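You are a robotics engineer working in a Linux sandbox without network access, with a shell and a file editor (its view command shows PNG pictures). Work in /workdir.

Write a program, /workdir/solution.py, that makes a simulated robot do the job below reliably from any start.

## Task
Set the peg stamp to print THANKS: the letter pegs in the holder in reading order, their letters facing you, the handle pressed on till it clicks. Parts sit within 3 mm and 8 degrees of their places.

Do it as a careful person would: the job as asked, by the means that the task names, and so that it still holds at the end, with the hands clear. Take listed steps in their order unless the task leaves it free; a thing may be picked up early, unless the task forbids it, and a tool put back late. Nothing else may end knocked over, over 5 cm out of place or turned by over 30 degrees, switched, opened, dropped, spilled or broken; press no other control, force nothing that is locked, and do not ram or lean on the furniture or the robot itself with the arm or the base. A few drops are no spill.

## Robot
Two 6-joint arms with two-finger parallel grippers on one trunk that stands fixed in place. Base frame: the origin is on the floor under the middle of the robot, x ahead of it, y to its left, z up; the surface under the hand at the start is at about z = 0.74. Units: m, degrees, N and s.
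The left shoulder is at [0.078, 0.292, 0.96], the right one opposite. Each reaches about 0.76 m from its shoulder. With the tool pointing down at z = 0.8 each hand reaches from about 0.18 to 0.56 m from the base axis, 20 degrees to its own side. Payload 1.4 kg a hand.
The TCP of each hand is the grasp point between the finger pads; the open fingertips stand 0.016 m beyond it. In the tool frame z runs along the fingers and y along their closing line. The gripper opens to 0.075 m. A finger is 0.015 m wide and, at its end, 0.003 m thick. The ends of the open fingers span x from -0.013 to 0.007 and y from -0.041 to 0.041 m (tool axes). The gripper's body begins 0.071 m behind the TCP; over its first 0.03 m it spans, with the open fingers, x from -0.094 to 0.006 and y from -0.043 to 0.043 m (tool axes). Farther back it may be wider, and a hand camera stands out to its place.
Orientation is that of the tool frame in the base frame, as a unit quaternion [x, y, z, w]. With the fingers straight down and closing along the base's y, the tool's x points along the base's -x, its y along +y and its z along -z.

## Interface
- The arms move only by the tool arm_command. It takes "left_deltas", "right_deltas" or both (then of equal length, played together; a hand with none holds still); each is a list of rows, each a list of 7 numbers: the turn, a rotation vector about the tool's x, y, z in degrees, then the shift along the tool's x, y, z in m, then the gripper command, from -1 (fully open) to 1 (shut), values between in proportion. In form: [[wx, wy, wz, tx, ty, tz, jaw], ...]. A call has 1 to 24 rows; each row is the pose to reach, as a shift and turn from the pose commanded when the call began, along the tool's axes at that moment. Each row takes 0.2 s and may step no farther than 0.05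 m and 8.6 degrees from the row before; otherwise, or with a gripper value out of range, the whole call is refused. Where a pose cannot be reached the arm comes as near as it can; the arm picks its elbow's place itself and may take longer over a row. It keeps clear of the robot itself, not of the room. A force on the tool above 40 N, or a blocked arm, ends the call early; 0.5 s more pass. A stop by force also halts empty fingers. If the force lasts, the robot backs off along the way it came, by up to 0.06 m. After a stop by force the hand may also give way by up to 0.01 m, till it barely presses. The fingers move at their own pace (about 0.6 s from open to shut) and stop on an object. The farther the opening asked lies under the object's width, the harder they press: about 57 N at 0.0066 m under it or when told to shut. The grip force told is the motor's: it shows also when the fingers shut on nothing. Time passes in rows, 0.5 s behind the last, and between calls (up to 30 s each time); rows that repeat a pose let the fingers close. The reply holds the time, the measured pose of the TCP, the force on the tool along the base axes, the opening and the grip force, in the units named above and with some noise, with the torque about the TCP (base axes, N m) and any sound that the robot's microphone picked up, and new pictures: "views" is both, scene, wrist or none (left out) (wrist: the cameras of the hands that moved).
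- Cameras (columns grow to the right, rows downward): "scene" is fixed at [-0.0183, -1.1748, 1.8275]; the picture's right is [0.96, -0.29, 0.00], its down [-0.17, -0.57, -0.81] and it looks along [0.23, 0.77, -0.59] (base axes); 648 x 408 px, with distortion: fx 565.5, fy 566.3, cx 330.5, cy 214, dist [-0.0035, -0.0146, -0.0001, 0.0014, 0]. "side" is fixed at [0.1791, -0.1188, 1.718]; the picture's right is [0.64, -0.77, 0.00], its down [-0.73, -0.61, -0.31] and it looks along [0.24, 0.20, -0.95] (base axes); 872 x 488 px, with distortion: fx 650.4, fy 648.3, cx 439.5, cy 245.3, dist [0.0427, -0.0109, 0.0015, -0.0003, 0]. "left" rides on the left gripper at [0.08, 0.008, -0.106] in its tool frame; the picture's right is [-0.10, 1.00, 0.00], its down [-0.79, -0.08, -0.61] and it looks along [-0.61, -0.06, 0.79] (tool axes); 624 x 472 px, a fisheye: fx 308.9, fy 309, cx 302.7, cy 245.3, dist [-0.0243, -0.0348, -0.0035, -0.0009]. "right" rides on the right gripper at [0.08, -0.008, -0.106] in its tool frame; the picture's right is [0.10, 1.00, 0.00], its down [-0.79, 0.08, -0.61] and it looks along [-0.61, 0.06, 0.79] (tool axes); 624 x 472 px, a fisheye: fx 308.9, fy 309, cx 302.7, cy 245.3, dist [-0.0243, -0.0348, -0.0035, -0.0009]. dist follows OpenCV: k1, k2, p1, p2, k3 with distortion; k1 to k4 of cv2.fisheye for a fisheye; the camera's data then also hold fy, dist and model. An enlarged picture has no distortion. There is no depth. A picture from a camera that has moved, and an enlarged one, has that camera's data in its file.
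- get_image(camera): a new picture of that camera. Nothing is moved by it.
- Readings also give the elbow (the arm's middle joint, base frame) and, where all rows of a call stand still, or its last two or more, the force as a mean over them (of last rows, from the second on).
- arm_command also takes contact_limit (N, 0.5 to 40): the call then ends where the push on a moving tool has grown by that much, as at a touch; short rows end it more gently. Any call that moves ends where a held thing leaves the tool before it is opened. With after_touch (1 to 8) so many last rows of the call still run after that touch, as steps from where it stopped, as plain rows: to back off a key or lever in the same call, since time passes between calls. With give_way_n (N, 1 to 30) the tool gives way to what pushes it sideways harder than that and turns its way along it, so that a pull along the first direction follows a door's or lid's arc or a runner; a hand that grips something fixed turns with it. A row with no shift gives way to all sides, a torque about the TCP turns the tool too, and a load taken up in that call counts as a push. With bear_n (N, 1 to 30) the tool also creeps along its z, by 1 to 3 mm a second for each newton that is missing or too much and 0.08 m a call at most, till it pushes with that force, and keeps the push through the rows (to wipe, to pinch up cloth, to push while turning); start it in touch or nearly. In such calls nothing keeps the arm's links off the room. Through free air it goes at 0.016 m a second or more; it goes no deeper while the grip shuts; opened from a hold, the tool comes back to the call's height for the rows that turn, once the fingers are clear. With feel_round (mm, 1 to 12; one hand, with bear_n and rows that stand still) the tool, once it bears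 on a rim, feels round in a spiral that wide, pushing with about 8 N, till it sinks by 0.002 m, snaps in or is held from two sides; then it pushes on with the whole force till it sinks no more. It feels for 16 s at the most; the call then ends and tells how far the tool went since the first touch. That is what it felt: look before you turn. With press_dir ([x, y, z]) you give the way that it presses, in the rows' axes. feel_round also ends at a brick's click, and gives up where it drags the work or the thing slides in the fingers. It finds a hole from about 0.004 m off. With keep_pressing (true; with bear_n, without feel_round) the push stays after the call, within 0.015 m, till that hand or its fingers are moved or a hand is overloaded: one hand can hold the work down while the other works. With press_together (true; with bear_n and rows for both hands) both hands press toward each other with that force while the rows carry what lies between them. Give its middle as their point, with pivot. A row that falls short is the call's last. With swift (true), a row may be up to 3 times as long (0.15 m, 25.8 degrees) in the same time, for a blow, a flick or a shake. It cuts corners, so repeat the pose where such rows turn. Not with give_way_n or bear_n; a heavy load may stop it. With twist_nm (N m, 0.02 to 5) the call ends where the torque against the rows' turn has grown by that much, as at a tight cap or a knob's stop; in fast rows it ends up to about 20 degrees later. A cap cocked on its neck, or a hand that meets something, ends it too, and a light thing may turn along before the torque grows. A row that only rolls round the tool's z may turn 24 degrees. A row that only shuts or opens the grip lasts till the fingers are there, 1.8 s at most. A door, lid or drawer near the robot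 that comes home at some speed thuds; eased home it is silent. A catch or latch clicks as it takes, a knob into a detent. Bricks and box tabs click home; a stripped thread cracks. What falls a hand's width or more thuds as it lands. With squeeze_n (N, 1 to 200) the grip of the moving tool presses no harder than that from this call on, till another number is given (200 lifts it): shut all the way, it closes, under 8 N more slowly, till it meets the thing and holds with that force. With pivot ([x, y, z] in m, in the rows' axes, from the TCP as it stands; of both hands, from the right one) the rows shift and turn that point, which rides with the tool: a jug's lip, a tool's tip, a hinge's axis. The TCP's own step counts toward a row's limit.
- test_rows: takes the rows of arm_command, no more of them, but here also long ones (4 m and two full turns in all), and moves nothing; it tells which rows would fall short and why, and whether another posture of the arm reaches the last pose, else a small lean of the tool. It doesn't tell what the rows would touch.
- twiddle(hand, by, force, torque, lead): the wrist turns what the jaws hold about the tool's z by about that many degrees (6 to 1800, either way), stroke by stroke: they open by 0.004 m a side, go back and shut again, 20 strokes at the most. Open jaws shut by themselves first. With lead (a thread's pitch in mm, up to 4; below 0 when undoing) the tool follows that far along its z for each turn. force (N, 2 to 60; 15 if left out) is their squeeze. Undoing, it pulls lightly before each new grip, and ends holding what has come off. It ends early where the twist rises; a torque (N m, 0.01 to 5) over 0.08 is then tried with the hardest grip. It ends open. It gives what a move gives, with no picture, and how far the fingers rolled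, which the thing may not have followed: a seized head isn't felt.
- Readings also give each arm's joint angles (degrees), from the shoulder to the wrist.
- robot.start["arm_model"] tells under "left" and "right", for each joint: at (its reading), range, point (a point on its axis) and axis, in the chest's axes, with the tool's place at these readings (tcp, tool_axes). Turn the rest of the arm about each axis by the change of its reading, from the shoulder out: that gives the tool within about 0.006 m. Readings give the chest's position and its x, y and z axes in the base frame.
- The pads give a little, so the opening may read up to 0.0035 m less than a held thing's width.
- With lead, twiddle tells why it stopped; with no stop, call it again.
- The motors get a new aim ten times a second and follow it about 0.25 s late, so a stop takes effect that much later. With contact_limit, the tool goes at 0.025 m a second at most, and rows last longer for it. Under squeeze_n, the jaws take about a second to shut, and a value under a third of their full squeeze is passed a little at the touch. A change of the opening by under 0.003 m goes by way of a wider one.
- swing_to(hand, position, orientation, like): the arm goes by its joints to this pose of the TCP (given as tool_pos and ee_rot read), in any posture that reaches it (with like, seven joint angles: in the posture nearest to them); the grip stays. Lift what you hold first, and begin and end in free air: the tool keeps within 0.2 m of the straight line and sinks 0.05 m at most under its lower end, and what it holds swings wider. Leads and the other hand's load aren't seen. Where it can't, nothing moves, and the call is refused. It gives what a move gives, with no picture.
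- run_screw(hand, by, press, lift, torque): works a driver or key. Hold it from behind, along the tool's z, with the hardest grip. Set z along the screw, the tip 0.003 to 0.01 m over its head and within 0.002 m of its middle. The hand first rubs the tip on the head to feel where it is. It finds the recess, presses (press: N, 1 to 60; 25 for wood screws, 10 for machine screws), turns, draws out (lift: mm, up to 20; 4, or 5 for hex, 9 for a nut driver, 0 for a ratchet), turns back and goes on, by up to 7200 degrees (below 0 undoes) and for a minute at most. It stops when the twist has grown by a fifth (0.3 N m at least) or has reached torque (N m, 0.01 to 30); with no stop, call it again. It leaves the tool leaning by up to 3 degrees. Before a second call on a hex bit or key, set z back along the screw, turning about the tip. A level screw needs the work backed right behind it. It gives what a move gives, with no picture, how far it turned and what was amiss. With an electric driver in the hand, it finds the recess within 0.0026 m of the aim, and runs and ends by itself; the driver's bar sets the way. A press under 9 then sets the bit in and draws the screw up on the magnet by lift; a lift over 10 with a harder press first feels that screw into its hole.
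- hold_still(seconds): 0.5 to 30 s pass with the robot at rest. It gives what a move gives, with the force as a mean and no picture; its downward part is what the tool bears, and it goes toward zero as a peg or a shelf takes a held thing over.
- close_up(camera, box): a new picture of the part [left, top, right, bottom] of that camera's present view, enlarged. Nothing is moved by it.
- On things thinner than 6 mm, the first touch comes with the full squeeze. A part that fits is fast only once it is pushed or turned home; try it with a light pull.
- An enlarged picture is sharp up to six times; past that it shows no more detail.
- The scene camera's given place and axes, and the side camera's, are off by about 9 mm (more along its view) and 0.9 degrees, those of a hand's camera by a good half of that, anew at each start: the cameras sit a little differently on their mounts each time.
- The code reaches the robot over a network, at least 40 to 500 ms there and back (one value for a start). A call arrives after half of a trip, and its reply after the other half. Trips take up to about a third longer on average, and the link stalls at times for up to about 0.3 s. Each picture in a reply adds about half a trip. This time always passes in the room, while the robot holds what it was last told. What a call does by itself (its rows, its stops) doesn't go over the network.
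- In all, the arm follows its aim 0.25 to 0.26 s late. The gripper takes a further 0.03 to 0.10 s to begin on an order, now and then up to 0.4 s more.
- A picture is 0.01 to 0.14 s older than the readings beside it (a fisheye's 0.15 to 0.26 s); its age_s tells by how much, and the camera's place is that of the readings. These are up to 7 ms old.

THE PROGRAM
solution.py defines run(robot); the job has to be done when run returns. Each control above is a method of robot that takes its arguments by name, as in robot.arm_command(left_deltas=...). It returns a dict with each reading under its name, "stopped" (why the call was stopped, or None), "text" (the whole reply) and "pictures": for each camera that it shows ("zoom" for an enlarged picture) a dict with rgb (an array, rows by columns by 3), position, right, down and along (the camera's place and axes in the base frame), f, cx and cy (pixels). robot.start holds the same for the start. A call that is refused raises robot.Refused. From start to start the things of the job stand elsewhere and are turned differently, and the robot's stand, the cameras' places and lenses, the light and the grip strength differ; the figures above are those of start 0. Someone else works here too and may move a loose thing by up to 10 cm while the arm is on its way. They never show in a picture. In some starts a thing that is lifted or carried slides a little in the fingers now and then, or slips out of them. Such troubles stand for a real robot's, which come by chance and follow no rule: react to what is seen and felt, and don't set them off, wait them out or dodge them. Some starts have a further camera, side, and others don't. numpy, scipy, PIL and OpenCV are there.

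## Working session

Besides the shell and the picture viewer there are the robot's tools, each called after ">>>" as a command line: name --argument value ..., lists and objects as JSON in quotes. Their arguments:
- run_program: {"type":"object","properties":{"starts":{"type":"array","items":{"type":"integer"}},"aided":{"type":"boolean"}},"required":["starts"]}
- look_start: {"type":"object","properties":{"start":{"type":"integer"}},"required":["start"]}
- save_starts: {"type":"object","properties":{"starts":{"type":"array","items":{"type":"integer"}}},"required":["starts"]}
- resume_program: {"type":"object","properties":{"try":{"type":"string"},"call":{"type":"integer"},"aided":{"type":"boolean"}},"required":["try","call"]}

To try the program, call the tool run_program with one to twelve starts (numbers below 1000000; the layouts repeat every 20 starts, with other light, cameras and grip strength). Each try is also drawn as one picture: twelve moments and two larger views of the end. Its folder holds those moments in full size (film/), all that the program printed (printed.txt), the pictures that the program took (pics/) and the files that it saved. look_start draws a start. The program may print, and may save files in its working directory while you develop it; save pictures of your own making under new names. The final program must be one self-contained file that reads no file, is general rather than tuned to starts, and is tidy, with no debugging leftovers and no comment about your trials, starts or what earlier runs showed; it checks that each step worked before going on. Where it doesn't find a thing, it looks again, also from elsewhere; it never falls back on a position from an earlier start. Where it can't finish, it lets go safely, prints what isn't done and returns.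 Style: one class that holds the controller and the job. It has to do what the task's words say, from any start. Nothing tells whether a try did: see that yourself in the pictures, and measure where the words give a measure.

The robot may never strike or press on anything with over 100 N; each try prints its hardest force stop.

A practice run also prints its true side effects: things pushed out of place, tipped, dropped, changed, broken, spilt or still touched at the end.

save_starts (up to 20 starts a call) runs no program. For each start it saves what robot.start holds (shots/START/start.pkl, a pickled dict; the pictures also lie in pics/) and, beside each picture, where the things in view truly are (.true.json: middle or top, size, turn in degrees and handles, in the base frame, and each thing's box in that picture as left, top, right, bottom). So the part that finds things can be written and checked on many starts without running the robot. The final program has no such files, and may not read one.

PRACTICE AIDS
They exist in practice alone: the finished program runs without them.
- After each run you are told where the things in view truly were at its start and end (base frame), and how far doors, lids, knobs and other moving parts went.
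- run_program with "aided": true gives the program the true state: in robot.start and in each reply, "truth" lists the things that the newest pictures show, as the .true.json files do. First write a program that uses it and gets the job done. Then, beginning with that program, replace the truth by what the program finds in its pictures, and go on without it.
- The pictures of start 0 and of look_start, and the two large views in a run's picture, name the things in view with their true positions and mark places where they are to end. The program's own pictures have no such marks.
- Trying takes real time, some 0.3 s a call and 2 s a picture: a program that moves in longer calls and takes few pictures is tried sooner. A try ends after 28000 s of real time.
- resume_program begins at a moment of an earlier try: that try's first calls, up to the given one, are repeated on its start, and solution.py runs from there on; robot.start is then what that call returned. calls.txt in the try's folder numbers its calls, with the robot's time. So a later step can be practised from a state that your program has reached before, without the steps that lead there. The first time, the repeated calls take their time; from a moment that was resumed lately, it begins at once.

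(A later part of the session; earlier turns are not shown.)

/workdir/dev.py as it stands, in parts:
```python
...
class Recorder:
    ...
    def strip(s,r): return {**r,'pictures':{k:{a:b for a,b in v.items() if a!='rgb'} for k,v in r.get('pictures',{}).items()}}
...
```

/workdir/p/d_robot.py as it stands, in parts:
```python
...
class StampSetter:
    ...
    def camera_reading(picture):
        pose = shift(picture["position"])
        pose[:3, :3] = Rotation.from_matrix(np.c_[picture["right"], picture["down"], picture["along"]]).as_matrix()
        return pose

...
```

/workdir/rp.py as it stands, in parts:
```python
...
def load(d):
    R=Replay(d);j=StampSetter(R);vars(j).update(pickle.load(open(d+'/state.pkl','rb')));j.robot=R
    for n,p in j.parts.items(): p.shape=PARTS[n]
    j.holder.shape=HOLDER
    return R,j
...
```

>>> run_program --starts '[100,101,102,103,104,105,106,107,108,109]'

```text
start 100: the program ran to its end; ended at 639 s after 311 calls; force stops 0; side effects: none; picture: runs/023_start100/film.png
truly, at the start (base frame, m): letter peg middle [0.378, 0.126, 0.761], turned -140.0 degrees; letter peg middle [0.269, -0.049, 0.761], turned 138.0 degrees; letter peg middle [0.29, 0.089, 0.761], turned -15.0 degrees; letter peg middle [0.315, 0.251, 0.761], turned -28.0 degrees; letter peg middle [0.584, -0.072, 0.761], turned -146.0 degrees; letter peg middle [0.479, -0.073, 0.761], turned 48.0 degrees; stamp handle middle [0.505, 0.052, 0.79], turned -107.0 degrees; letter rack middle [0.425, 0.2, 0.75], turned -90.0 degrees; letter rack middle [0.425, -0.17, 0.75], turned -90.0 degrees; peg holder middle [0.425, 0.015, 0.758], turned -90.0 degrees; handle rest middle [0.505, 0.052, 0.749], turned -107.0 degrees;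 pink postal box right inner wall middle [0.373, 0.418, 0.741], turned to 0.0 degrees (shut 90.0, open 0.0); pink postal box right wall top middle [0.373, 0.444, 0.741], turned to 0.0 degrees (shut 90.0, open 0.0); pink postal box right front ear middle [0.297, 0.474, 0.741], turned to -0.0 degrees (shut 90.0, open 0.0); pink postal box right outer wall middle [0.373, 0.47, 0.741], turned to 0.0 degrees (shut 90.0, open 0.0); pink postal box right back ear middle [0.449, 0.474, 0.741], turned to 0.0 degrees (shut 90.0, open 0.0)
truly, at the end (base frame, m): letter peg middle [0.425, 0.064, 0.767], turned -90.0 degrees; letter peg middle [0.425, 0.044, 0.767], turned -90.0 degrees; letter peg middle [0.424, 0.024, 0.767], turned -90.0 degrees; letter peg middle [0.425, 0.005, 0.767], turned -89.0 degrees; letter peg middle [0.424, -0.015, 0.767], turned -90.0 degrees; letter peg middle [0.425, -0.035, 0.767], turned -90.0 degrees; stamp handle middle [0.424, 0.015, 0.8], turned -90.0 degrees; pink postal box right front ear middle [0.297, 0.474, 0.741], turned to -0.0 degrees (shut 90.0, open 0.0); pink postal box right wall top middle [0.373, 0.444, 0.741], turned to 0.0 degrees (shut 90.0, open 0.0); pink postal box right inner wall middle [0.373, 0.418, 0.741], turned to 0.0 degrees (shut 90.0, open 0.0); pink postal box right outer wall middle [0.373, 0.47, 0.741], turned to 0.0 degrees (shut 90.0, open 0.0); pink postal box front wall middle [0.296, 0.585, 0.741], turned to 0.0 degrees (shut 90.0, open 0.0); pink postal box middle [0.373, 0.585, 0.741], turned -90.0 degrees; pink postal box right back ear middle [0.449, 0.474, 0.741], turned to 0.0 degrees (shut 90.0, open 0.0); pink postal box back wall middle [0.45, 0.585, 0.741], turned to -0.0 degrees (shut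 90.0, open 0.0); dispenser rod middle [0.522, -0.441, 0.766], turned -57.0 degrees
truly, parts that move: pink postal box right inner wall turns from 90 (shut) to 0 (open) degrees: 0 at the start, 0 to 0 on the way, 0 at the end; pink postal box right wall top turns from 90 (shut) to 0 (open) degrees: 0 at the start, 0 to 0 on the way, 0 at the end; pink postal box right front ear turns from 90 (shut) to 0 (open) degrees: -0 at the start, -0 to -0 on the way, -0 at the end; pink postal box right outer wall turns from 90 (shut) to 0 (open) degrees: 0 at the start, 0 to 0 on the way, 0 at the end; pink postal box right back ear turns from 90 (shut) to 0 (open) degrees: 0 at the start, 0 to 0 on the way, 0 at the end; pink postal box front wall turns from 90 (shut) to 0 (open) degrees: 0 at the start, 0 to 0 on the way, 0 at the end; pink postal box back wall turns from 90 (shut) to 0 (open) degrees: -0 at the start, -0 to -0 on the way, -0 at the end; pink postal box right lid wing turns from 90 (shut) to 0 (open) degrees: 0 at the start, 0 to 0 on the way, 0 at the end
The stamp is set to THANKS.

start 101: the program ran to its end; ended at 649 s after 313 calls; force stops 0; side effects: none; picture: runs/023_start101/film.png
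truly, at the start (base frame, m): letter peg middle [0.322, -0.054, 0.761], turned 19.0 degrees; letter peg middle [0.506, -0.116, 0.761], turned 58.0 degrees; letter peg middle [0.49, 0.139, 0.761], turned -40.0 degrees; letter peg middle [0.277, 0.328, 0.761], turned -68.0 degrees; letter peg middle [0.257, 0.122, 0.761], turned -13.0 degrees; letter peg middle [0.257, -0.09, 0.761], turned 45.0 degrees; stamp handle middle [0.462, 0.021, 0.79], turned -99.0 degrees; letter rack middle [0.375, 0.25, 0.75], turned -90.0 degrees; letter rack middle [0.375, -0.12, 0.75], turned -90.0 degrees; peg holder middle [0.375, 0.065, 0.758], turned -90.0 degrees; handle rest middle [0.462, 0.021, 0.749], turned -99.0 degrees; pink postal box right inner wall middle [0.323, 0.468, 0.741], turned to 0.0 degrees (shut 90.0, open 0.0); pink postal box right wall top middle [0.323, 0.494, 0.741], turned to 0.0 degrees (shut 90.0, open 0.0); pink postal box right outer wall middle [0.323, 0.52, 0.741], turned to 0.0 degrees (shut 90.0, open 0.0); pink postal box right back ear middle [0.399, 0.524, 0.741], turned to 0.0 degrees (shut 90.0, open 0.0); pink postal box right front ear middle [0.247, 0.524, 0.741], turned to -0.0 degrees (shut 90.0, open 0.0)
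truly, at the end (base frame, m): letter peg middle [0.375, 0.114, 0.767], turned -90.0 degrees; letter peg middle [0.375, 0.094, 0.767], turned -90.0 degrees; letter peg middle [0.375, 0.074, 0.767], turned -90.0 degrees; letter peg middle [0.375, 0.054, 0.767], turned -90.0 degrees; letter peg middle [0.374, 0.035, 0.767], turned -90.0 degrees; letter peg middle [0.374, 0.015, 0.767], turned -90.0 degrees; stamp handle middle [0.375, 0.064, 0.8], turned 90.0 degrees; pink postal box right inner wall middle [0.323, 0.468, 0.741], turned to 0.0 degrees (shut 90.0, open 0.0); pink postal box right front ear middle [0.247, 0.524, 0.741], turned to -0.0 degrees (shut 90.0, open 0.0); pink postal box right wall top middle [0.323, 0.494, 0.741], turned to 0.0 degrees (shut 90.0, open 0.0); pink postal box right outer wall middle [0.323, 0.52, 0.741], turned to 0.0 degrees (shut 90.0, open 0.0); pink postal box right back ear middle [0.399, 0.524, 0.741], turned to 0.0 degrees (shut 90.0, open 0.0); pink postal box front wall middle [0.246, 0.635, 0.741], turned to 0.0 degrees (shut 90.0, open 0.0); letter rack middle [0.375, 0.25, 0.75], turned -90.0 degrees; dispenser rod middle [0.472, -0.391, 0.766], turned -57.0 degrees; pink postal box middle [0.323, 0.635, 0.741], turned -90.0 degrees
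truly, parts that move: pink postal box right inner wall turns from 90 (shut) to 0 (open) degrees: 0 at the start, 0 to 0 on the way, 0 at the end; pink postal box right wall top turns from 90 (shut) to 0 (open) degrees: 0 at the start, 0 to 0 on the way, 0 at the end; pink postal box right outer wall turns from 90 (shut) to 0 (open) degrees: 0 at the start, 0 to 0 on the way, 0 at the end; pink postal box right back ear turns from 90 (shut) to 0 (open) degrees: 0 at the start, 0 to 0 on the way, 0 at the end; pink postal box right front ear turns from 90 (shut) to 0 (open) degrees: -0 at the start, -0 to -0 on the way, -0 at the end; pink postal box front wall turns from 90 (shut) to 0 (open) degrees: 0 at the start, 0 to 0 on the way, 0 at the end; pink postal box right lid wing turns from 90 (shut) to 0 (open) degrees: 0 at the start, 0 to 0 on the way, 0 at the end
The stamp is set to THANKS.

start 102: the program ran to its end; ended at 737 s after 387 calls; force stops 0; side effects: none; picture: runs/023_start102/film.png
truly, at the start (base frame, m): letter peg middle [0.402, 0.179, 0.761], turned 75.0 degrees; letter peg middle [0.552, -0.339, 0.761], turned -154.0 degrees; letter peg middle [0.467, -0.324, 0.748], turned 58.0 degrees; letter peg middle [0.266, -0.13, 0.761], turned 157.0 degrees; letter peg middle [0.325, -0.003, 0.761], turned 128.0 degrees; letter peg middle [0.336, -0.107, 0.761], turned 127.0 degrees; stamp handle middle [0.557, 0.07, 0.753], turned 51.0 degrees; pink postal box front wall middle [0.296, 0.485, 0.741], turned to 0.0 degrees (shut 90.0, open 0.0); pink postal box right front ear middle [0.297, 0.374, 0.741], turned to -0.0 degrees (shut 90.0, open 0.0); pink postal box middle [0.373, 0.485, 0.741], turned -90.0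 degrees; pink postal box right outer wall middle [0.373, 0.37, 0.741], turned to 0.0 degrees (shut 90.0, open 0.0); pink postal box right wall top middle [0.373, 0.344, 0.741], turned to 0.0 degrees (shut 90.0, open 0.0); pink postal box left front ear middle [0.297, 0.597, 0.741], turned to -0.0 degrees (shut 90.0, open 0.0); pink postal box right inner wall middle [0.373, 0.318, 0.741], turned to 0.0 degrees (shut 90.0, open 0.0); pink postal box back wall middle [0.45, 0.485, 0.741], turned to -0.0 degrees (shut 90.0, open 0.0); pink postal box left outer wall middle [0.373, 0.6, 0.741], turned to 0.0 degrees (shut 90.0, open 0.0)
truly, at the end (base frame, m): letter peg middle [0.425, -0.036, 0.767], turned -90.0 degrees; letter peg middle [0.425, -0.056, 0.767], turned -90.0 degrees; letter peg middle [0.425, -0.076, 0.767], turned -90.0 degrees; letter peg middle [0.425, -0.095, 0.767], turned -90.0 degrees; letter peg middle [0.425, -0.115, 0.767], turned -90.0 degrees; letter peg middle [0.425, -0.135, 0.767], turned -90.0 degrees; stamp handle middle [0.425, -0.085, 0.8], turned 90.0 degrees; pink postal box front wall middle [0.296, 0.485, 0.741], turned to 0.0 degrees (shut 90.0, open 0.0); pink postal box right front ear middle [0.297, 0.374, 0.741], turned to -0.0 degrees (shut 90.0, open 0.0); pink postal box middle [0.373, 0.485, 0.741], turned -90.0 degrees; pink postal box right outer wall middle [0.373, 0.37, 0.741], turned to 0.0 degrees (shut 90.0, open 0.0); pink postal box right wall top middle [0.373, 0.344, 0.741], turned to 0.0 degrees (shut 90.0, open 0.0); pink postal box left front ear middle [0.297, 0.597, 0.741], turned to -0.0 degrees (shut 90.0, open 0.0); pink postal box right inner wall middle [0.373, 0.318, 0.741], turned to 0.0 degrees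 (shut 90.0, open 0.0); pink postal box left outer wall middle [0.373, 0.6, 0.741], turned to 0.0 degrees (shut 90.0, open 0.0); pink postal box back wall middle [0.45, 0.485, 0.741], turned to -0.0 degrees (shut 90.0, open 0.0)
truly, parts that move: pink postal box front wall turns from 90 (shut) to 0 (open) degrees: 0 at the start, 0 to 0 on the way, 0 at the end; pink postal box right front ear turns from 90 (shut) to 0 (open) degrees: -0 at the start, -0 to -0 on the way, -0 at the end; pink postal box right outer wall turns from 90 (shut) to 0 (open) degrees: 0 at the start, 0 to 0 on the way, 0 at the end; pink postal box right wall top turns from 90 (shut) to 0 (open) degrees: 0 at the start, 0 to 0 on the way, 0 at the end; pink postal box left front ear turns from 90 (shut) to 0 (open) degrees: -0 at the start, -0 to -0 on the way, -0 at the end; pink postal box right inner wall turns from 90 (shut) to 0 (open) degrees: 0 at the start, 0 to 0 on the way, 0 at the end; pink postal box back wall turns from 90 (shut) to 0 (open) degrees: -0 at the start, -0 to -0 on the way, -0 at the end; pink postal box left outer wall turns from 90 (shut) to 0 (open) degrees: 0 at the start, 0 to 0 on the way, 0 at the end
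Setback: A could not be measured.
The stamp is set to THANKS.

start 103: the program ran to its end; ended at 692 s after 386 calls; force stops 0; side effects: none; picture: runs/023_start103/film.png
truly, at the start (base frame, m): letter peg middle [0.315, 0.063, 0.761], turned -92.0 degrees; letter peg middle [0.385, 0.063, 0.761], turned 45.0 degrees; letter peg middle [0.63, 0.055, 0.761], turned 31.0 degrees; letter peg middle [0.428, 0.076, 0.761], turned 156.0 degrees; letter peg middle [0.337, 0.189, 0.761], turned -3.0 degrees; letter peg middle [0.636, 0.177, 0.761], turned 132.0 degrees; stamp handle middle [0.475, -0.185, 0.756], turned -13.0 degrees; peg holder middle [0.475, 0.065, 0.758], turned -90.0 degrees; letter rack middle [0.505, -0.132, 0.75], turned -99.0 degrees; letter rack middle [0.475, 0.25, 0.75], turned -90.0 degrees; handle rest middle [0.575, 0.065, 0.749], turned -90.0 degrees; pink postal box right inner wall middle [0.423, 0.468, 0.741], turned to 0.0 degrees (shut 90.0, open 0.0)
truly, at the end (base frame, m): letter peg middle [0.475, 0.114, 0.767], turned -90.0 degrees; letter peg middle [0.475, 0.094, 0.767], turned -90.0 degrees; letter peg middle [0.475, 0.074, 0.767], turned -90.0 degrees; letter peg middle [0.476, 0.055, 0.767], turned -90.0 degrees; letter peg middle [0.476, 0.035, 0.767], turned -90.0 degrees; letter peg middle [0.475, 0.015, 0.767], turned -90.0 degrees; stamp handle middle [0.476, 0.064, 0.8], turned 90.0 degrees; pink postal box right front ear middle [0.347, 0.524, 0.741], turned to -0.0 degrees (shut 90.0, open 0.0); pink postal box right inner wall middle [0.423, 0.468, 0.741], turned to 0.0 degrees (shut 90.0, open 0.0); pink postal box right wall top middle [0.423, 0.494, 0.741], turned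 to 0.0 degrees (shut 90.0, open 0.0); pink postal box right outer wall middle [0.423, 0.52, 0.741], turned to 0.0 degrees (shut 90.0, open 0.0); pink postal box front wall middle [0.346, 0.635, 0.741], turned to 0.0 degrees (shut 90.0, open 0.0); pink postal box middle [0.423, 0.635, 0.741], turned -90.0 degrees; pink postal box right back ear middle [0.499, 0.524, 0.741], turned to 0.0 degrees (shut 90.0, open 0.0); letter rack middle [0.475, 0.25, 0.75], turned -90.0 degrees; dispenser rod middle [0.572, -0.391, 0.766], turned -57.0 degrees
truly, parts that move: pink postal box right inner wall turns from 90 (shut) to 0 (open) degrees: 0 at the start, 0 to 0 on the way, 0 at the end; pink postal box right wall top turns from 90 (shut) to 0 (open) degrees: 0 at the start, 0 to 0 on the way, 0 at the end; pink postal box right back ear turns from 90 (shut) to 0 (open) degrees: 0 at the start, 0 to 0 on the way, 0 at the end; pink postal box right outer wall turns from 90 (shut) to 0 (open) degrees: 0 at the start, 0 to 0 on the way, 0 at the end; pink postal box right front ear turns from 90 (shut) to 0 (open) degrees: -0 at the start, -0 to -0 on the way, -0 at the end; pink postal box front wall turns from 90 (shut) to 0 (open) degrees: 0 at the start, 0 to 0 on the way, 0 at the end; pink postal box back wall turns from 90 (shut) to 0 (open) degrees: -0 at the start, -0 to -0 on the way, -0 at the end; pink postal box right lid wing turns from 90 (shut) to 0 (open) degrees: 0 at the start, 0 to 0 on the way, 0 at the end
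Setback: A is not as it was.
The stamp is set to THANKS.

start 104: the program ran to its end; ended at 791 s after 378 calls; force stops 0; side effects: none; picture: runs/023_start104/film.png
truly, at the start (base frame, m): letter peg middle [0.612, 0.317, 0.761], turned 100.0 degrees; letter peg middle [0.381, -0.165, 0.761], turned 10.0 degrees; letter peg middle [0.529, -0.171, 0.761], turned 18.0 degrees; letter peg middle [0.444, 0.074, 0.761], turned -18.0 degrees; letter peg middle [0.392, -0.084, 0.761], turned 18.0 degrees; letter peg middle [0.589, 0.187, 0.761], turned -69.0 degrees; stamp handle middle [0.683, 0.022, 0.761], turned 78.0 degrees; pink postal box right front ear middle [0.397, 0.524, 0.741], turned to -0.0 degrees (shut 90.0, open 0.0); pink postal box front wall middle [0.396, 0.635, 0.741], turned to 0.0 degrees (shut 90.0, open 0.0); pink postal box right inner wall middle [0.473, 0.468, 0.741], turned to 0.0 degrees (shut 90.0, open 0.0); pink postal box right wall top middle [0.473, 0.494, 0.741], turned to 0.0 degrees (shut 90.0, open 0.0); pink postal box right outer wall middle [0.473, 0.52, 0.741], turned to 0.0 degrees (shut 90.0, open 0.0); pink postal box middle [0.473, 0.635, 0.741], turned -90.0 degrees; pink postal box right back ear middle [0.549, 0.524, 0.741], turned to 0.0 degrees (shut 90.0, open 0.0); pink postal box left front ear middle [0.397, 0.746, 0.741], turned to -0.0 degrees (shut 90.0, open 0.0); pink postal box back wall middle [0.551, 0.635, 0.741], turned to -0.0 degrees (shut 90.0, open 0.0)
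truly, at the end (base frame, m): letter peg middle [0.526, 0.115, 0.767], turned -90.0 degrees; letter peg middle [0.526, 0.095, 0.767], turned -90.0 degrees; letter peg middle [0.526, 0.075, 0.767], turned -90.0 degrees; letter peg middle [0.526, 0.056, 0.767], turned -90.0 degrees; letter peg middle [0.525, 0.036, 0.767], turned -89.0 degrees; letter peg middle [0.525, 0.016, 0.767], turned -90.0 degrees; stamp handle middle [0.525, 0.065, 0.8], turned 90.0 degrees; pink postal box right front ear middle [0.397, 0.524, 0.741], turned to -0.0 degrees (shut 90.0, open 0.0); pink postal box right inner wall middle [0.473, 0.468, 0.741], turned to 0.0 degrees (shut 90.0, open 0.0); pink postal box right wall top middle [0.473, 0.494, 0.741], turned to 0.0 degrees (shut 90.0, open 0.0); pink postal box right outer wall middle [0.473, 0.52, 0.741], turned to 0.0 degrees (shut 90.0, open 0.0); pink postal box front wall middle [0.396, 0.635, 0.741], turned to 0.0 degrees (shut 90.0, open 0.0); pink postal box middle [0.473, 0.635, 0.741], turned -90.0 degrees; pink postal box right back ear middle [0.549, 0.524, 0.741], turned to 0.0 degrees (shut 90.0, open 0.0); letter rack middle [0.525, 0.25, 0.75], turned -90.0 degrees; pink postal box back wall middle [0.551, 0.635, 0.741], turned to -0.0 degrees (shut 90.0, open 0.0)
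truly, parts that move: pink postal box right front ear turns from 90 (shut) to 0 (open) degrees: -0 at the start, -0 to -0 on the way, -0 at the end; pink postal box front wall turns from 90 (shut) to 0 (open) degrees: 0 at the start, 0 to 0 on the way, 0 at the end; pink postal box right inner wall turns from 90 (shut) to 0 (open) degrees: 0 at the start, 0 to 0 on the way, 0 at the end; pink postal box right wall top turns from 90 (shut) to 0 (open) degrees: 0 at the start, 0 to 0 on the way, 0 at the end; pink postal box right outer wall turns from 90 (shut) to 0 (open) degrees: 0 at the start, 0 to 0 on the way, 0 at the end; pink postal box right back ear turns from 90 (shut) to 0 (open) degrees: 0 at the start, 0 to 0 on the way, 0 at the end; pink postal box left front ear turns from 90 (shut) to 0 (open) degrees: -0 at the start, -0 to -0 on the way, -0 at the end; pink postal box back wall turns from 90 (shut) to 0 (open) degrees: -0 at the start, -0 to -0 on the way, -0 at the end
Setback: there is no way to move handle.
The stamp is set to THANKS.

start 105: the program ran to its end; ended at 653 s after 344 calls; force stops 0; side effects: none; picture: runs/023_start105/film.png
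truly, at the start (base frame, m): letter peg middle [0.407, 0.013, 0.761], turned -67.0 degrees; letter peg middle [0.586, -0.098, 0.761], turned -143.0 degrees; letter peg middle [0.342, -0.131, 0.761], turned 68.0 degrees; letter peg middle [0.314, 0.046, 0.761], turned 102.0 degrees; letter peg middle [0.361, -0.033, 0.761], turned -168.0 degrees; letter peg middle [0.32, 0.084, 0.761], turned 32.0 degrees; stamp handle middle [0.314, 0.241, 0.753], turned -90.0 degrees; letter rack middle [0.475, -0.12, 0.75], turned -90.0 degrees; peg holder middle [0.475, 0.065, 0.758], turned -90.0 degrees; letter rack middle [0.475, 0.25, 0.75], turned -90.0 degrees; handle rest middle [0.575, 0.065, 0.749], turned -90.0 degrees; dispenser rod middle [0.572, -0.391, 0.766], turned -57.0 degrees; pink postal box right inner wall middle [0.423, 0.468, 0.741], turned to 0.0 degrees (shut 90.0, open 0.0); pink postal box right wall top middle [0.423, 0.494, 0.741], turned to 0.0 degrees (shut 90.0, open 0.0); pink postal box right front ear middle [0.347, 0.524, 0.741], turned to -0.0 degrees (shut 90.0, open 0.0)
truly, at the end (base frame, m): letter peg middle [0.476, 0.114, 0.767], turned -90.0 degrees; letter peg middle [0.475, 0.094, 0.767], turned -91.0 degrees; letter peg middle [0.476, 0.075, 0.767], turned -90.0 degrees; letter peg middle [0.475, 0.055, 0.767], turned -90.0 degrees; letter peg middle [0.476, 0.035, 0.767], turned -90.0 degrees; letter peg middle [0.476, 0.015, 0.767], turned -90.0 degrees; stamp handle middle [0.475, 0.065, 0.8], turned 90.0 degrees; pink postal box right front ear middle [0.347, 0.524, 0.741], turned to -0.0 degrees (shut 90.0, open 0.0); pink postal box right inner wall middle [0.423, 0.468, 0.741], turned to 0.0 degrees (shut 90.0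, open 0.0); pink postal box right wall top middle [0.423, 0.494, 0.741], turned to 0.0 degrees (shut 90.0, open 0.0); pink postal box right outer wall middle [0.423, 0.52, 0.741], turned to 0.0 degrees (shut 90.0, open 0.0); pink postal box front wall middle [0.346, 0.635, 0.741], turned to 0.0 degrees (shut 90.0, open 0.0); pink postal box right back ear middle [0.499, 0.524, 0.741], turned to 0.0 degrees (shut 90.0, open 0.0); pink postal box middle [0.423, 0.635, 0.741], turned -90.0 degrees; letter rack middle [0.475, 0.25, 0.75], turned -90.0 degrees; dispenser rod middle [0.572, -0.391, 0.766], turned -57.0 degrees
truly, parts that move: pink postal box right inner wall turns from 90 (shut) to 0 (open) degrees: 0 at the start, 0 to 0 on the way, 0 at the end; pink postal box right wall top turns from 90 (shut) to 0 (open) degrees: 0 at the start, 0 to 0 on the way, 0 at the end; pink postal box right front ear turns from 90 (shut) to 0 (open) degrees: -0 at the start, -0 to -0 on the way, -0 at the end; pink postal box right back ear turns from 90 (shut) to 0 (open) degrees: 0 at the start, 0 to 0 on the way, 0 at the end; pink postal box right outer wall turns from 90 (shut) to 0 (open) degrees: 0 at the start, 0 to 0 on the way, 0 at the end; pink postal box front wall turns from 90 (shut) to 0 (open) degrees: 0 at the start, 0 to 0 on the way, 0 at the end; pink postal box back wall turns from 90 (shut) to 0 (open) degrees: -0 at the start, -0 to -0 on the way, -0 at the end
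The stamp is set to THANKS.

start 106: the program ran to its end; ended at 654 s after 331 calls; force stops 0; side effects: none; picture: runs/023_start106/film.png
truly, at the start (base frame, m): letter peg middle [0.308, 0.117, 0.761], turned -124.0 degrees; letter peg middle [0.21, 0.194, 0.761], turned -8.0 degrees; letter peg middle [0.425, 0.177, 0.761], turned 98.0 degrees; letter peg middle [0.304, 0.028, 0.761], turned 142.0 degrees; letter peg middle [0.527, -0.123, 0.761], turned -80.0 degrees; letter peg middle [0.301, -0.015, 0.761], turned -44.0 degrees; stamp handle middle [0.44, 0.066, 0.765], turned -119.0 degrees; letter rack middle [0.375, -0.12, 0.75], turned -90.0 degrees; peg holder middle [0.375, 0.065, 0.758], turned -90.0 degrees; letter rack middle [0.375, 0.25, 0.75], turned -90.0 degrees; handle rest middle [0.475, 0.065, 0.749], turned -90.0 degrees; dispenser rod middle [0.472, -0.391, 0.766], turned -57.0 degrees; leaflet middle [0.672, 0.073, 0.873], turned -90.0 degrees; pink postal box right inner wall middle [0.323, 0.468, 0.741], turned to 0.0 degrees (shut 90.0, open 0.0); rod rest middle [0.5, -0.395, 0.753], turned -90.0 degrees; pink postal box right wall top middle [0.323, 0.494, 0.741], turned to 0.0 degrees (shut 90.0, open 0.0)
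truly, at the end (base frame, m): letter peg middle [0.376, 0.115, 0.767], turned -90.0 degrees; letter peg middle [0.375, 0.095, 0.767], turned -90.0 degrees; letter peg middle [0.375, 0.075, 0.767], turned -91.0 degrees; letter peg middle [0.376, 0.055, 0.767], turned -90.0 degrees; letter peg middle [0.376, 0.036, 0.767], turned -90.0 degrees; letter peg middle [0.375, 0.016, 0.767], turned -90.0 degrees; stamp handle middle [0.376, 0.065, 0.8], turned 90.0 degrees; pink postal box right inner wall middle [0.323, 0.468, 0.741], turned to 0.0 degrees (shut 90.0, open 0.0); pink postal box right front ear middle [0.247, 0.524, 0.741], turned to -0.0 degrees (shut 90.0, open 0.0); pink postal box right wall top middle [0.323, 0.494, 0.741], turned to 0.0 degrees (shut 90.0, open 0.0); pink postal box right outer wall middle [0.323, 0.52, 0.741], turned to 0.0 degrees (shut 90.0, open 0.0); pink postal box right back ear middle [0.399, 0.524, 0.741], turned to 0.0 degrees (shut 90.0, open 0.0); pink postal box front wall middle [0.246, 0.635, 0.741], turned to 0.0 degrees (shut 90.0, open 0.0); dispenser rod middle [0.472, -0.391, 0.766], turned -57.0 degrees; letter rack middle [0.375, 0.25, 0.75], turned -90.0 degrees; pink postal box middle [0.323, 0.635, 0.741], turned -90.0 degrees
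truly, parts that move: pink postal box right inner wall turns from 90 (shut) to 0 (open) degrees: 0 at the start, 0 to 0 on the way, 0 at the end; pink postal box right wall top turns from 90 (shut) to 0 (open) degrees: 0 at the start, 0 to 0 on the way, 0 at the end; pink postal box right front ear turns from 90 (shut) to 0 (open) degrees: -0 at the start, -0 to -0 on the way, -0 at the end; pink postal box right outer wall turns from 90 (shut) to 0 (open) degrees: 0 at the start, 0 to 0 on the way, 0 at the end; pink postal box right back ear turns from 90 (shut) to 0 (open) degrees: 0 at the start, 0 to 0 on the way, 0 at the end; pink postal box front wall turns from 90 (shut) to 0 (open) degrees: 0 at the start, 0 to 0 on the way, 0 at the end; pink postal box right lid wing turns from 90 (shut) to 0 (open) degrees: 0 at the start, 0 to 0 on the way, 0 at the end
The stamp is set to THANKS.

start 107: the program ran to its end; ended at 669 s after 333 calls; force stops 0; side effects: none; picture: runs/023_start107/film.png
truly, at the start (base frame, m): letter peg middle [0.484, -0.007, 0.761], turned 30.0 degrees; letter peg middle [0.264, 0.085, 0.761], turned 96.0 degrees; letter peg middle [0.275, 0.122, 0.761], turned 27.0 degrees; letter peg middle [0.548, 0.286, 0.761], turned -85.0 degrees; letter peg middle [0.318, 0.044, 0.761], turned 50.0 degrees; letter peg middle [0.337, 0.114, 0.761], turned 48.0 degrees; stamp handle middle [0.574, 0.157, 0.768], turned -81.0 degrees; letter rack middle [0.425, 0.3, 0.75], turned -90.0 degrees; letter rack middle [0.425, -0.07, 0.75], turned -90.0 degrees; peg holder middle [0.425, 0.115, 0.758], turned -90.0 degrees; handle rest middle [0.525, 0.115, 0.749], turned -90.0 degrees; pink postal box right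 inner wall middle [0.373, 0.518, 0.741], turned to 0.0 degrees (shut 90.0, open 0.0); pink postal box right wall top middle [0.373, 0.544, 0.741], turned to 0.0 degrees (shut 90.0, open 0.0); pink postal box right outer wall middle [0.373, 0.57, 0.741], turned to 0.0 degrees (shut 90.0, open 0.0); leaflet middle [0.69, 0.149, 0.873], turned -89.0 degrees; pink postal box right front ear middle [0.297, 0.574, 0.741], turned to -0.0 degrees (shut 90.0, open 0.0)
truly, at the end (base frame, m): letter peg middle [0.425, 0.164, 0.767], turned -90.0 degrees; letter peg middle [0.426, 0.144, 0.767], turned -89.0 degrees; letter peg middle [0.426, 0.125, 0.767], turned -90.0 degrees; letter peg middle [0.426, 0.105, 0.767], turned -89.0 degrees; letter peg middle [0.426, 0.085, 0.767], turned -91.0 degrees; letter peg middle [0.425, 0.065, 0.767], turned -90.0 degrees; stamp handle middle [0.425, 0.115, 0.8], turned -90.0 degrees; pink postal box right front ear middle [0.297, 0.574, 0.741], turned to -0.0 degrees (shut 90.0, open 0.0); pink postal box right inner wall middle [0.373, 0.518, 0.741], turned to 0.0 degrees (shut 90.0, open 0.0); pink postal box right wall top middle [0.373, 0.544, 0.741], turned to 0.0 degrees (shut 90.0, open 0.0); pink postal box right outer wall middle [0.373, 0.57, 0.741], turned to 0.0 degrees (shut 90.0, open 0.0); letter rack middle [0.425, 0.3, 0.75], turned -90.0 degrees; pink postal box right back ear middle [0.449, 0.574, 0.741], turned to 0.0 degrees (shut 90.0, open 0.0); pink postal box front wall middle [0.296, 0.685, 0.741], turned to 0.0 degrees (shut 90.0, open 0.0); pink postal box middle [0.373, 0.685, 0.741], turned -90.0 degrees; dispenser rod middle [0.522, -0.341, 0.766], turned -57.0 degrees
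truly, parts that move: pink postal box right inner wall turns from 90 (shut) to 0 (open) degrees: 0 at the start, 0 to 0 on the way, 0 at the end; pink postal box right wall top turns from 90 (shut) to 0 (open) degrees: 0 at the start, 0 to 0 on the way, 0 at the end; pink postal box right outer wall turns from 90 (shut) to 0 (open) degrees: 0 at the start, 0 to 0 on the way, 0 at the end; pink postal box right front ear turns from 90 (shut) to 0 (open) degrees: -0 at the start, -0 to -0 on the way, -0 at the end; pink postal box right back ear turns from 90 (shut) to 0 (open) degrees: 0 at the start, 0 to 0 on the way, 0 at the end; pink postal box right lid wing turns from 90 (shut) to 0 (open) degrees: 0 at the start, 0 to 0 on the way, 0 at the end; pink postal box front wall turns from 90 (shut) to 0 (open) degrees: 0 at the start, 0 to 0 on the way, 0 at the end
The stamp is set to THANKS.

start 108: the program ran to its end; ended at 779 s after 383 calls; force stops 0; side effects: none; picture: runs/023_start108/film.png
truly, at the start (base frame, m): letter peg middle [0.253, 0.143, 0.761], turned -179.0 degrees; letter peg middle [0.256, -0.022, 0.761], turned 157.0 degrees; letter peg middle [0.292, 0.045, 0.761], turned 80.0 degrees; letter peg middle [0.279, 0.085, 0.761], turned 33.0 degrees; letter peg middle [0.498, -0.196, 0.761], turned -76.0 degrees; letter peg middle [0.516, 0.184, 0.761], turned 150.0 degrees; stamp handle middle [0.504, 0.001, 0.753], turned 112.0 degrees; letter rack middle [0.375, 0.15, 0.75], turned -90.0 degrees; letter rack middle [0.375, -0.22, 0.75], turned -90.0 degrees; peg holder middle [0.375, -0.035, 0.758], turned -90.0 degrees; handle rest middle [0.438, -0.047, 0.749], turned -86.0 degrees; pink postal box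 right inner wall middle [0.323, 0.368, 0.741], turned to 0.0 degrees (shut 90.0, open 0.0); pink postal box right wall top middle [0.323, 0.394, 0.741], turned to 0.0 degrees (shut 90.0, open 0.0); pink postal box right outer wall middle [0.323, 0.42, 0.741], turned to 0.0 degrees (shut 90.0, open 0.0); leaflet middle [0.663, -0.063, 0.873], turned -87.0 degrees; pink postal box right front ear middle [0.247, 0.424, 0.741], turned to -0.0 degrees (shut 90.0, open 0.0)
truly, at the end (base frame, m): letter peg middle [0.375, 0.014, 0.767], turned -90.0 degrees; letter peg middle [0.375, -0.006, 0.767], turned -89.0 degrees; letter peg middle [0.375, -0.025, 0.767], turned -90.0 degrees; letter peg middle [0.375, -0.045, 0.767], turned -90.0 degrees; letter peg middle [0.375, -0.065, 0.767], turned -90.0 degrees; letter peg middle [0.375, -0.085, 0.767], turned -90.0 degrees; stamp handle middle [0.375, -0.035, 0.8], turned 90.0 degrees; pink postal box right front ear middle [0.247, 0.424, 0.741], turned to -0.0 degrees (shut 90.0, open 0.0); pink postal box right outer wall middle [0.323, 0.42, 0.741], turned to 0.0 degrees (shut 90.0, open 0.0); pink postal box front wall middle [0.246, 0.535, 0.741], turned to 0.0 degrees (shut 90.0, open 0.0); pink postal box right wall top middle [0.323, 0.394, 0.741], turned to 0.0 degrees (shut 90.0, open 0.0); pink postal box middle [0.323, 0.535, 0.741], turned -90.0 degrees; pink postal box right inner wall middle [0.323, 0.368, 0.741], turned to 0.0 degrees (shut 90.0, open 0.0); pink postal box right back ear middle [0.399, 0.424, 0.741], turned to 0.0 degrees (shut 90.0, open 0.0); pink postal box back wall middle [0.4, 0.535, 0.741], turned to -0.0 degrees (shut 90.0, open 0.0); dispenser rod middle [0.472, -0.491, 0.766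], turned -57.0 degrees
truly, parts that move: pink postal box right inner wall turns from 90 (shut) to 0 (open) degrees: 0 at the start, 0 to 0 on the way, 0 at the end; pink postal box right wall top turns from 90 (shut) to 0 (open) degrees: 0 at the start, 0 to 0 on the way, 0 at the end; pink postal box right outer wall turns from 90 (shut) to 0 (open) degrees: 0 at the start, 0 to 0 on the way, 0 at the end; pink postal box right front ear turns from 90 (shut) to 0 (open) degrees: -0 at the start, -0 to -0 on the way, -0 at the end; pink postal box front wall turns from 90 (shut) to 0 (open) degrees: 0 at the start, 0 to 0 on the way, 0 at the end; pink postal box right back ear turns from 90 (shut) to 0 (open) degrees: 0 at the start, 0 to 0 on the way, 0 at the end; pink postal box back wall turns from 90 (shut) to 0 (open) degrees: -0 at the start, -0 to -0 on the way, -0 at the end; pink postal box left front ear turns from 90 (shut) to 0 (open) degrees: -0 at the start, -0 to -0 on the way, -0 at the end
The stamp is set to THANKS.

start 109: the program ran to its end; ended at 637 s after 350 calls; force stops 0; side effects: none; picture: runs/023_start109/film.png
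truly, at the start (base frame, m): letter peg middle [0.397, 0.32, 0.761], turned -113.0 degrees; letter peg middle [0.306, -0.051, 0.761], turned 77.0 degrees; letter peg middle [0.534, 0.044, 0.761], turned -25.0 degrees; letter peg middle [0.274, 0.057, 0.761], turned 139.0 degrees; letter peg middle [0.269, -0.021, 0.761], turned -83.0 degrees; letter peg middle [0.337, 0.321, 0.761], turned -20.0 degrees; stamp handle middle [0.497, -0.193, 0.753], turned 87.0 degrees; letter rack middle [0.375, 0.2, 0.75], turned -90.0 degrees; peg holder middle [0.375, 0.015, 0.758], turned -90.0 degrees; letter rack middle [0.375, -0.17, 0.75], turned -90.0 degrees; handle rest middle [0.475, 0.015, 0.749], turned -90.0 degrees; pink postal box right inner wall middle [0.323, 0.418, 0.741], turned to 0.0 degrees (shut 90.0, open 0.0); pink postal box right wall top middle [0.323, 0.444, 0.741], turned to 0.0 degrees (shut 90.0, open 0.0); pink postal box right outer wall middle [0.323, 0.47, 0.741], turned to 0.0 degrees (shut 90.0, open 0.0); pink postal box right back ear middle [0.399, 0.474, 0.741], turned to 0.0 degrees (shut 90.0, open 0.0); pink postal box right front ear middle [0.247, 0.474, 0.741], turned to -0.0 degrees (shut 90.0, open 0.0)
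truly, at the end (base frame, m): letter peg middle [0.376, 0.065, 0.767], turned -90.0 degrees; letter peg middle [0.376, 0.045, 0.767], turned -90.0 degrees; letter peg middle [0.376, 0.025, 0.767], turned -90.0 degrees; letter peg middle [0.376, 0.005, 0.767], turned -90.0 degrees; letter peg middle [0.375, -0.014, 0.767], turned -90.0 degrees; letter peg middle [0.375, -0.034, 0.767], turned -91.0 degrees; stamp handle middle [0.375, 0.015, 0.8], turned 90.0 degrees; pink postal box right front ear middle [0.247, 0.474, 0.741], turned to -0.0 degrees (shut 90.0, open 0.0); pink postal box right wall top middle [0.323, 0.444, 0.741], turned to 0.0 degrees (shut 90.0, open 0.0); pink postal box right inner wall middle [0.323, 0.418, 0.741], turned to 0.0 degrees (shut 90.0, open 0.0); pink postal box right outer wall middle [0.323, 0.47, 0.741], turned to 0.0 degrees (shut 90.0, open 0.0); pink postal box front wall middle [0.246, 0.585, 0.741], turned to 0.0 degrees (shut 90.0, open 0.0); pink postal box right back ear middle [0.399, 0.474, 0.741], turned to 0.0 degrees (shut 90.0, open 0.0); pink postal box middle [0.323, 0.585, 0.741], turned -90.0 degrees; dispenser rod middle [0.472, -0.441, 0.766], turned -57.0 degrees; pink postal box back wall middle [0.4, 0.585, 0.741], turned to -0.0 degrees (shut 90.0, open 0.0)
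truly, parts that move: pink postal box right inner wall turns from 90 (shut) to 0 (open) degrees: 0 at the start, 0 to 0 on the way, 0 at the end; pink postal box right wall top turns from 90 (shut) to 0 (open) degrees: 0 at the start, 0 to 0 on the way, 0 at the end; pink postal box right outer wall turns from 90 (shut) to 0 (open) degrees: 0 at the start, 0 to 0 on the way, 0 at the end; pink postal box right back ear turns from 90 (shut) to 0 (open) degrees: 0 at the start, 0 to 0 on the way, 0 at the end; pink postal box right front ear turns from 90 (shut) to 0 (open) degrees: -0 at the start, -0 to -0 on the way, -0 at the end; pink postal box front wall turns from 90 (shut) to 0 (open) degrees: 0 at the start, 0 to 0 on the way, 0 at the end; pink postal box back wall turns from 90 (shut) to 0 (open) degrees: -0 at the start, -0 to -0 on the way, -0 at the end; pink postal box right lid wing turns from 90 (shut) to 0 (open) degrees: 0 at the start, 0 to 0 on the way, 0 at the end
Setback: something is no longer where it was.
The stamp is set to THANKS.
```

```bash
cd /workdir; ls runs/023_start109 runs/023_start109/film; ls runs/023_start109/pics | head -8;  ls runs/023_start109/pics | wc -l; sed -n 1,12p runs/023_start109/calls.txt | cut -c1-200; cat mont.py; python - <<'E'
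import glob,cv2,numpy as np,os
from mont import mont
ims=[]
for s in range(100,110):
    fs=sorted(glob.glob(f'runs/023_start{s}/pics/*.png'),key=lambda f:int(os.path.basename(f).split('_')[0]))
    im=cv2.imread(fs[-1]);k=320/max(im.shape[:2]);im=cv2.resize(im,None,fx=k,fy=k,interpolation=cv2.INTER_AREA)
    c=np.zeros((320,320,3),np.uint8);c[:im.shape[0],:im.shape[1]]=im;cv2.putText(c,str(s),(4,18),0,.6,(0,0,255),2);ims.append(c)
cv2.imwrite('v/m.png',np.vstack([np.hstack(ims[:5]),np.hstack(ims[5:])]))
E
```

```text
runs/023_start109:
calls.txt
film
film.png
pics
printed.txt
solution.py

runs/023_start109/film:
00_0s.png
01_26s.png
02_57s.png
03_87s.png
04_116s.png
05_152s.png
06_223s.png
07_278s.png
08_355s.png
09_418s.png
10_519s.png
11_637s.png
000_left.json
000_left.png
000_right.json
000_right.png
000_scene.json
000_scene.png
000_side.json
000_side.png
270
1 0.1 s get_image
2 0.2 s get_image
3 3.3 s arm_command
4 5.3 s arm_command
5 5.4 s get_image
6 6.2 s close_up
7 12.4 s arm_command
8 13.5 s arm_command
9 13.6 s get_image
10 14.3 s close_up
11 18.2 s arm_command
12 18.2 s get_image
import sys,cv2,numpy as np
def mont(ims,cols,out,scale=1.0):
    ims=[cv2.imread(i) if isinstance(i,str) else i for i in ims]
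    ims=[cv2.resize(i,None,fx=scale,fy=scale,interpolation=cv2.INTER_AREA if scale<1 else cv2.INTER_CUBIC) for i in ims]
    h=max(i.shape[0] for i in ims);w=max(i.shape[1] for i in ims)
    rows=(len(ims)+cols-1)//cols
    o=np.zeros((rows*h,cols*w,3),np.uint8)
    for k,i in enumerate(ims):
        o[k//cols*h:k//cols*h+i.shape[0],k%cols*w:k%cols*w+i.shape[1]]=i
    cv2.imwrite(out,o)
if __name__=='__main__':
    mont(sys.argv[4:],int(sys.argv[2]),sys.argv[1],float(sys.argv[3]))
```

View /workdir/v/m.png

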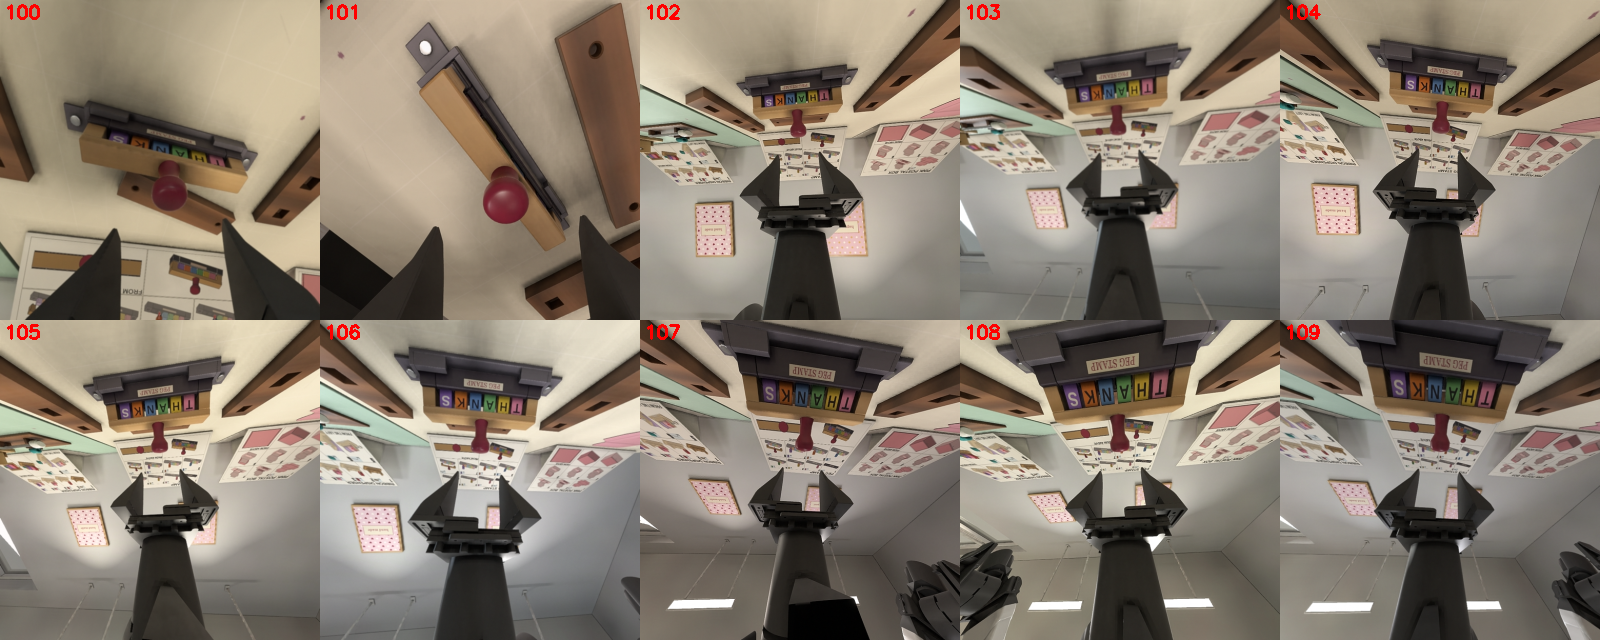

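```bash
cd /workdir; cat > pq.py <<'E'
import sys,glob,os,cv2,json,numpy as np
# pq.py RUN            -> string of calls ; pq.py RUN cols size a b [step] -> montage of pictures for calls a..b
d='runs/'+sys.argv[1]
C=[l.split() for l in open(d+'/calls.txt') if l.strip()]
fs=sorted([f for f in glob.glob(d+'/pics/*.png') if not os.path.basename(f).startswith('000')],key=lambda f:int(os.path.basename(f).split('_')[0]))
P={}
for c in C:
    if c[3] in('get_image','close_up'): P[int(c[0])]=fs.pop(0)
if len(sys.argv)==2:
    s=''.join({'get_image':'G','close_up':'z'}.get(c[3],'.') for c in C)
    for i in range(0,len(s),100): print('%3d'%(i+1),' '.join(s[j:j+10] for j in range(i,min(i+100,len(s)),10)))
    print('lowest camera z',min((json.load(open(f[:-4]+'.json'))['position'][2],k) for k,f in P.items()))
else:
    cols,size,a,b=map(int,sys.argv[2:6]);ims=[]
    for k in [k for k in P if a<=k<=b]:
        im=cv2.imread(P[k]);s=size/max(im.shape[:2]);im=cv2.resize(im,None,fx=s,fy=s,interpolation=cv2.INTER_AREA)
        c=np.zeros((size,size,3),np.uint8);c[:im.shape[0],:im.shape[1]]=im[:size,:size];cv2.putText(c,str(k),(4,18),0,.6,(0,0,255),2);ims.append(c)
    while len(ims)%cols: ims.append(0*ims[0])
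    cv2.imwrite('v/m.png',np.vstack([np.hstack(ims[i:i+cols]) for i in range(0,len(ims),cols)]))
E
for s in 102 103 109 108; do python pq.py 023_start$s; done
```

```text
  1 GG..Gz..Gz ....Gz...G z.Gz..Gz.. Gz.Gz..Gz. Gz...Gz.Gz .Gz.Gz.Gz. .Gz..Gz..z .z....z..z z...zz.... .zz..Gz..z
101 .z....z.zz ..zz...... zz.Gz.Gz.G z.Gz..Gz.. G.G..G.Gz. .z..z....z ..z....... Gz..z.z... ..z...z... ....Gz.Gz.
201 .z.z...z.. zz..zz.... ...zz.Gz.. z.z...z..z z....zz... .....zz.Gz .Gz..z.z.. .z...zz... zz.......z z.Gz...z.z
301 ...z...zz. ..zz...... ..zz.zz.Gz ....z.z... .z...z.... ....Gz...z .z...z...z z....zz... ....zz.
lowest camera z (0.8004, 187)
  1 GG..Gz..Gz ...Gz....G z.Gz.Gz..G z..Gz...Gz ..Gz....Gz ...Gz.Gz.. Gz..Gz..Gz .Gz...z.z. ..z...zz.. zz.....zz.
101 Gz..z.z... z..zz...zz .....zz.Gz .Gz.....z. .Gz.....z. z...z...z. ......Gz.G z..z.z...z ..zz..zz.. .....zz.Gz
201 ....z.z... z..zz..zz. ......zz.G z....z.z.. .z..zz...z z......... .zz.Gz..z. z.....z..z .......Gz. ..z.z...z.
301 ..zz..zz.. ....zz.zz. .Gz.Gz...z .z....z..z .......Gz. .Gz....z.. z....z.... zz...zz... ...zz.
lowest camera z (0.8132, 151)
  1 GG..Gz..Gz .Gz.....Gz ..Gz..Gz.. Gz..Gz..Gz ..Gz.Gz... .Gz...Gz.. Gz.Gz..Gz. .Gz..Gz..z .z...z.zz. .zz......z
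101 z.Gz..z.z. ....z....z .......G.. G..G..G.Gz ...z.z...z ...zz..zz. .......zz. Gz...z.z.. .z..zz...z z......zz.
201 Gz...z..z. ...z..zz.. .zz....... .zz.Gz..z. z....z..zz ..zz...... zz..Gz..z. z...z..zz. ..zz...... ..zz.zz..G
301 z..z.z...z ...z...... .Gz..z.z.. .z..zz..zz .......zz.
lowest camera z (0.7952, 339)
  1 GG..Gz..Gz ..Gz..Gz.. .Gz...Gz.. Gz.Gz.Gz.. Gz..Gz.Gz. ...Gz..Gz. .Gz..Gz..G z.Gz..z..z ....z..zz. ..zz......
101 zz.Gz..z.z ....z..zz. ..zz...... ...zz.Gz.. ..z.z...z. ..z....... Gz....z.z. ...z...zz. ..zz...... zz.Gz...z.
201 z...z..zz. .zz....... zz..Gz..z. z....z.zz. ..zz...... ..zz.Gz... .z.z.....z ..z....... Gz...z..z. .....z..zz
301 ...zz..... ...zz.zz.. .Gz.....z. .z.....z.. .z.......G z....z.z.. .z...zz... zz........ zz.
lowest camera z (0.7912, 371)
```

```bash
cd /workdir; python pq.py 023_start109 5 310 100 150; cp v/m.png v/m1.png; python pq.py 023_start102 6 260 125 155; cp v/m.png v/m2.png; python pq.py 023_start103 5 310 128 158
```

```text
(no output)
```

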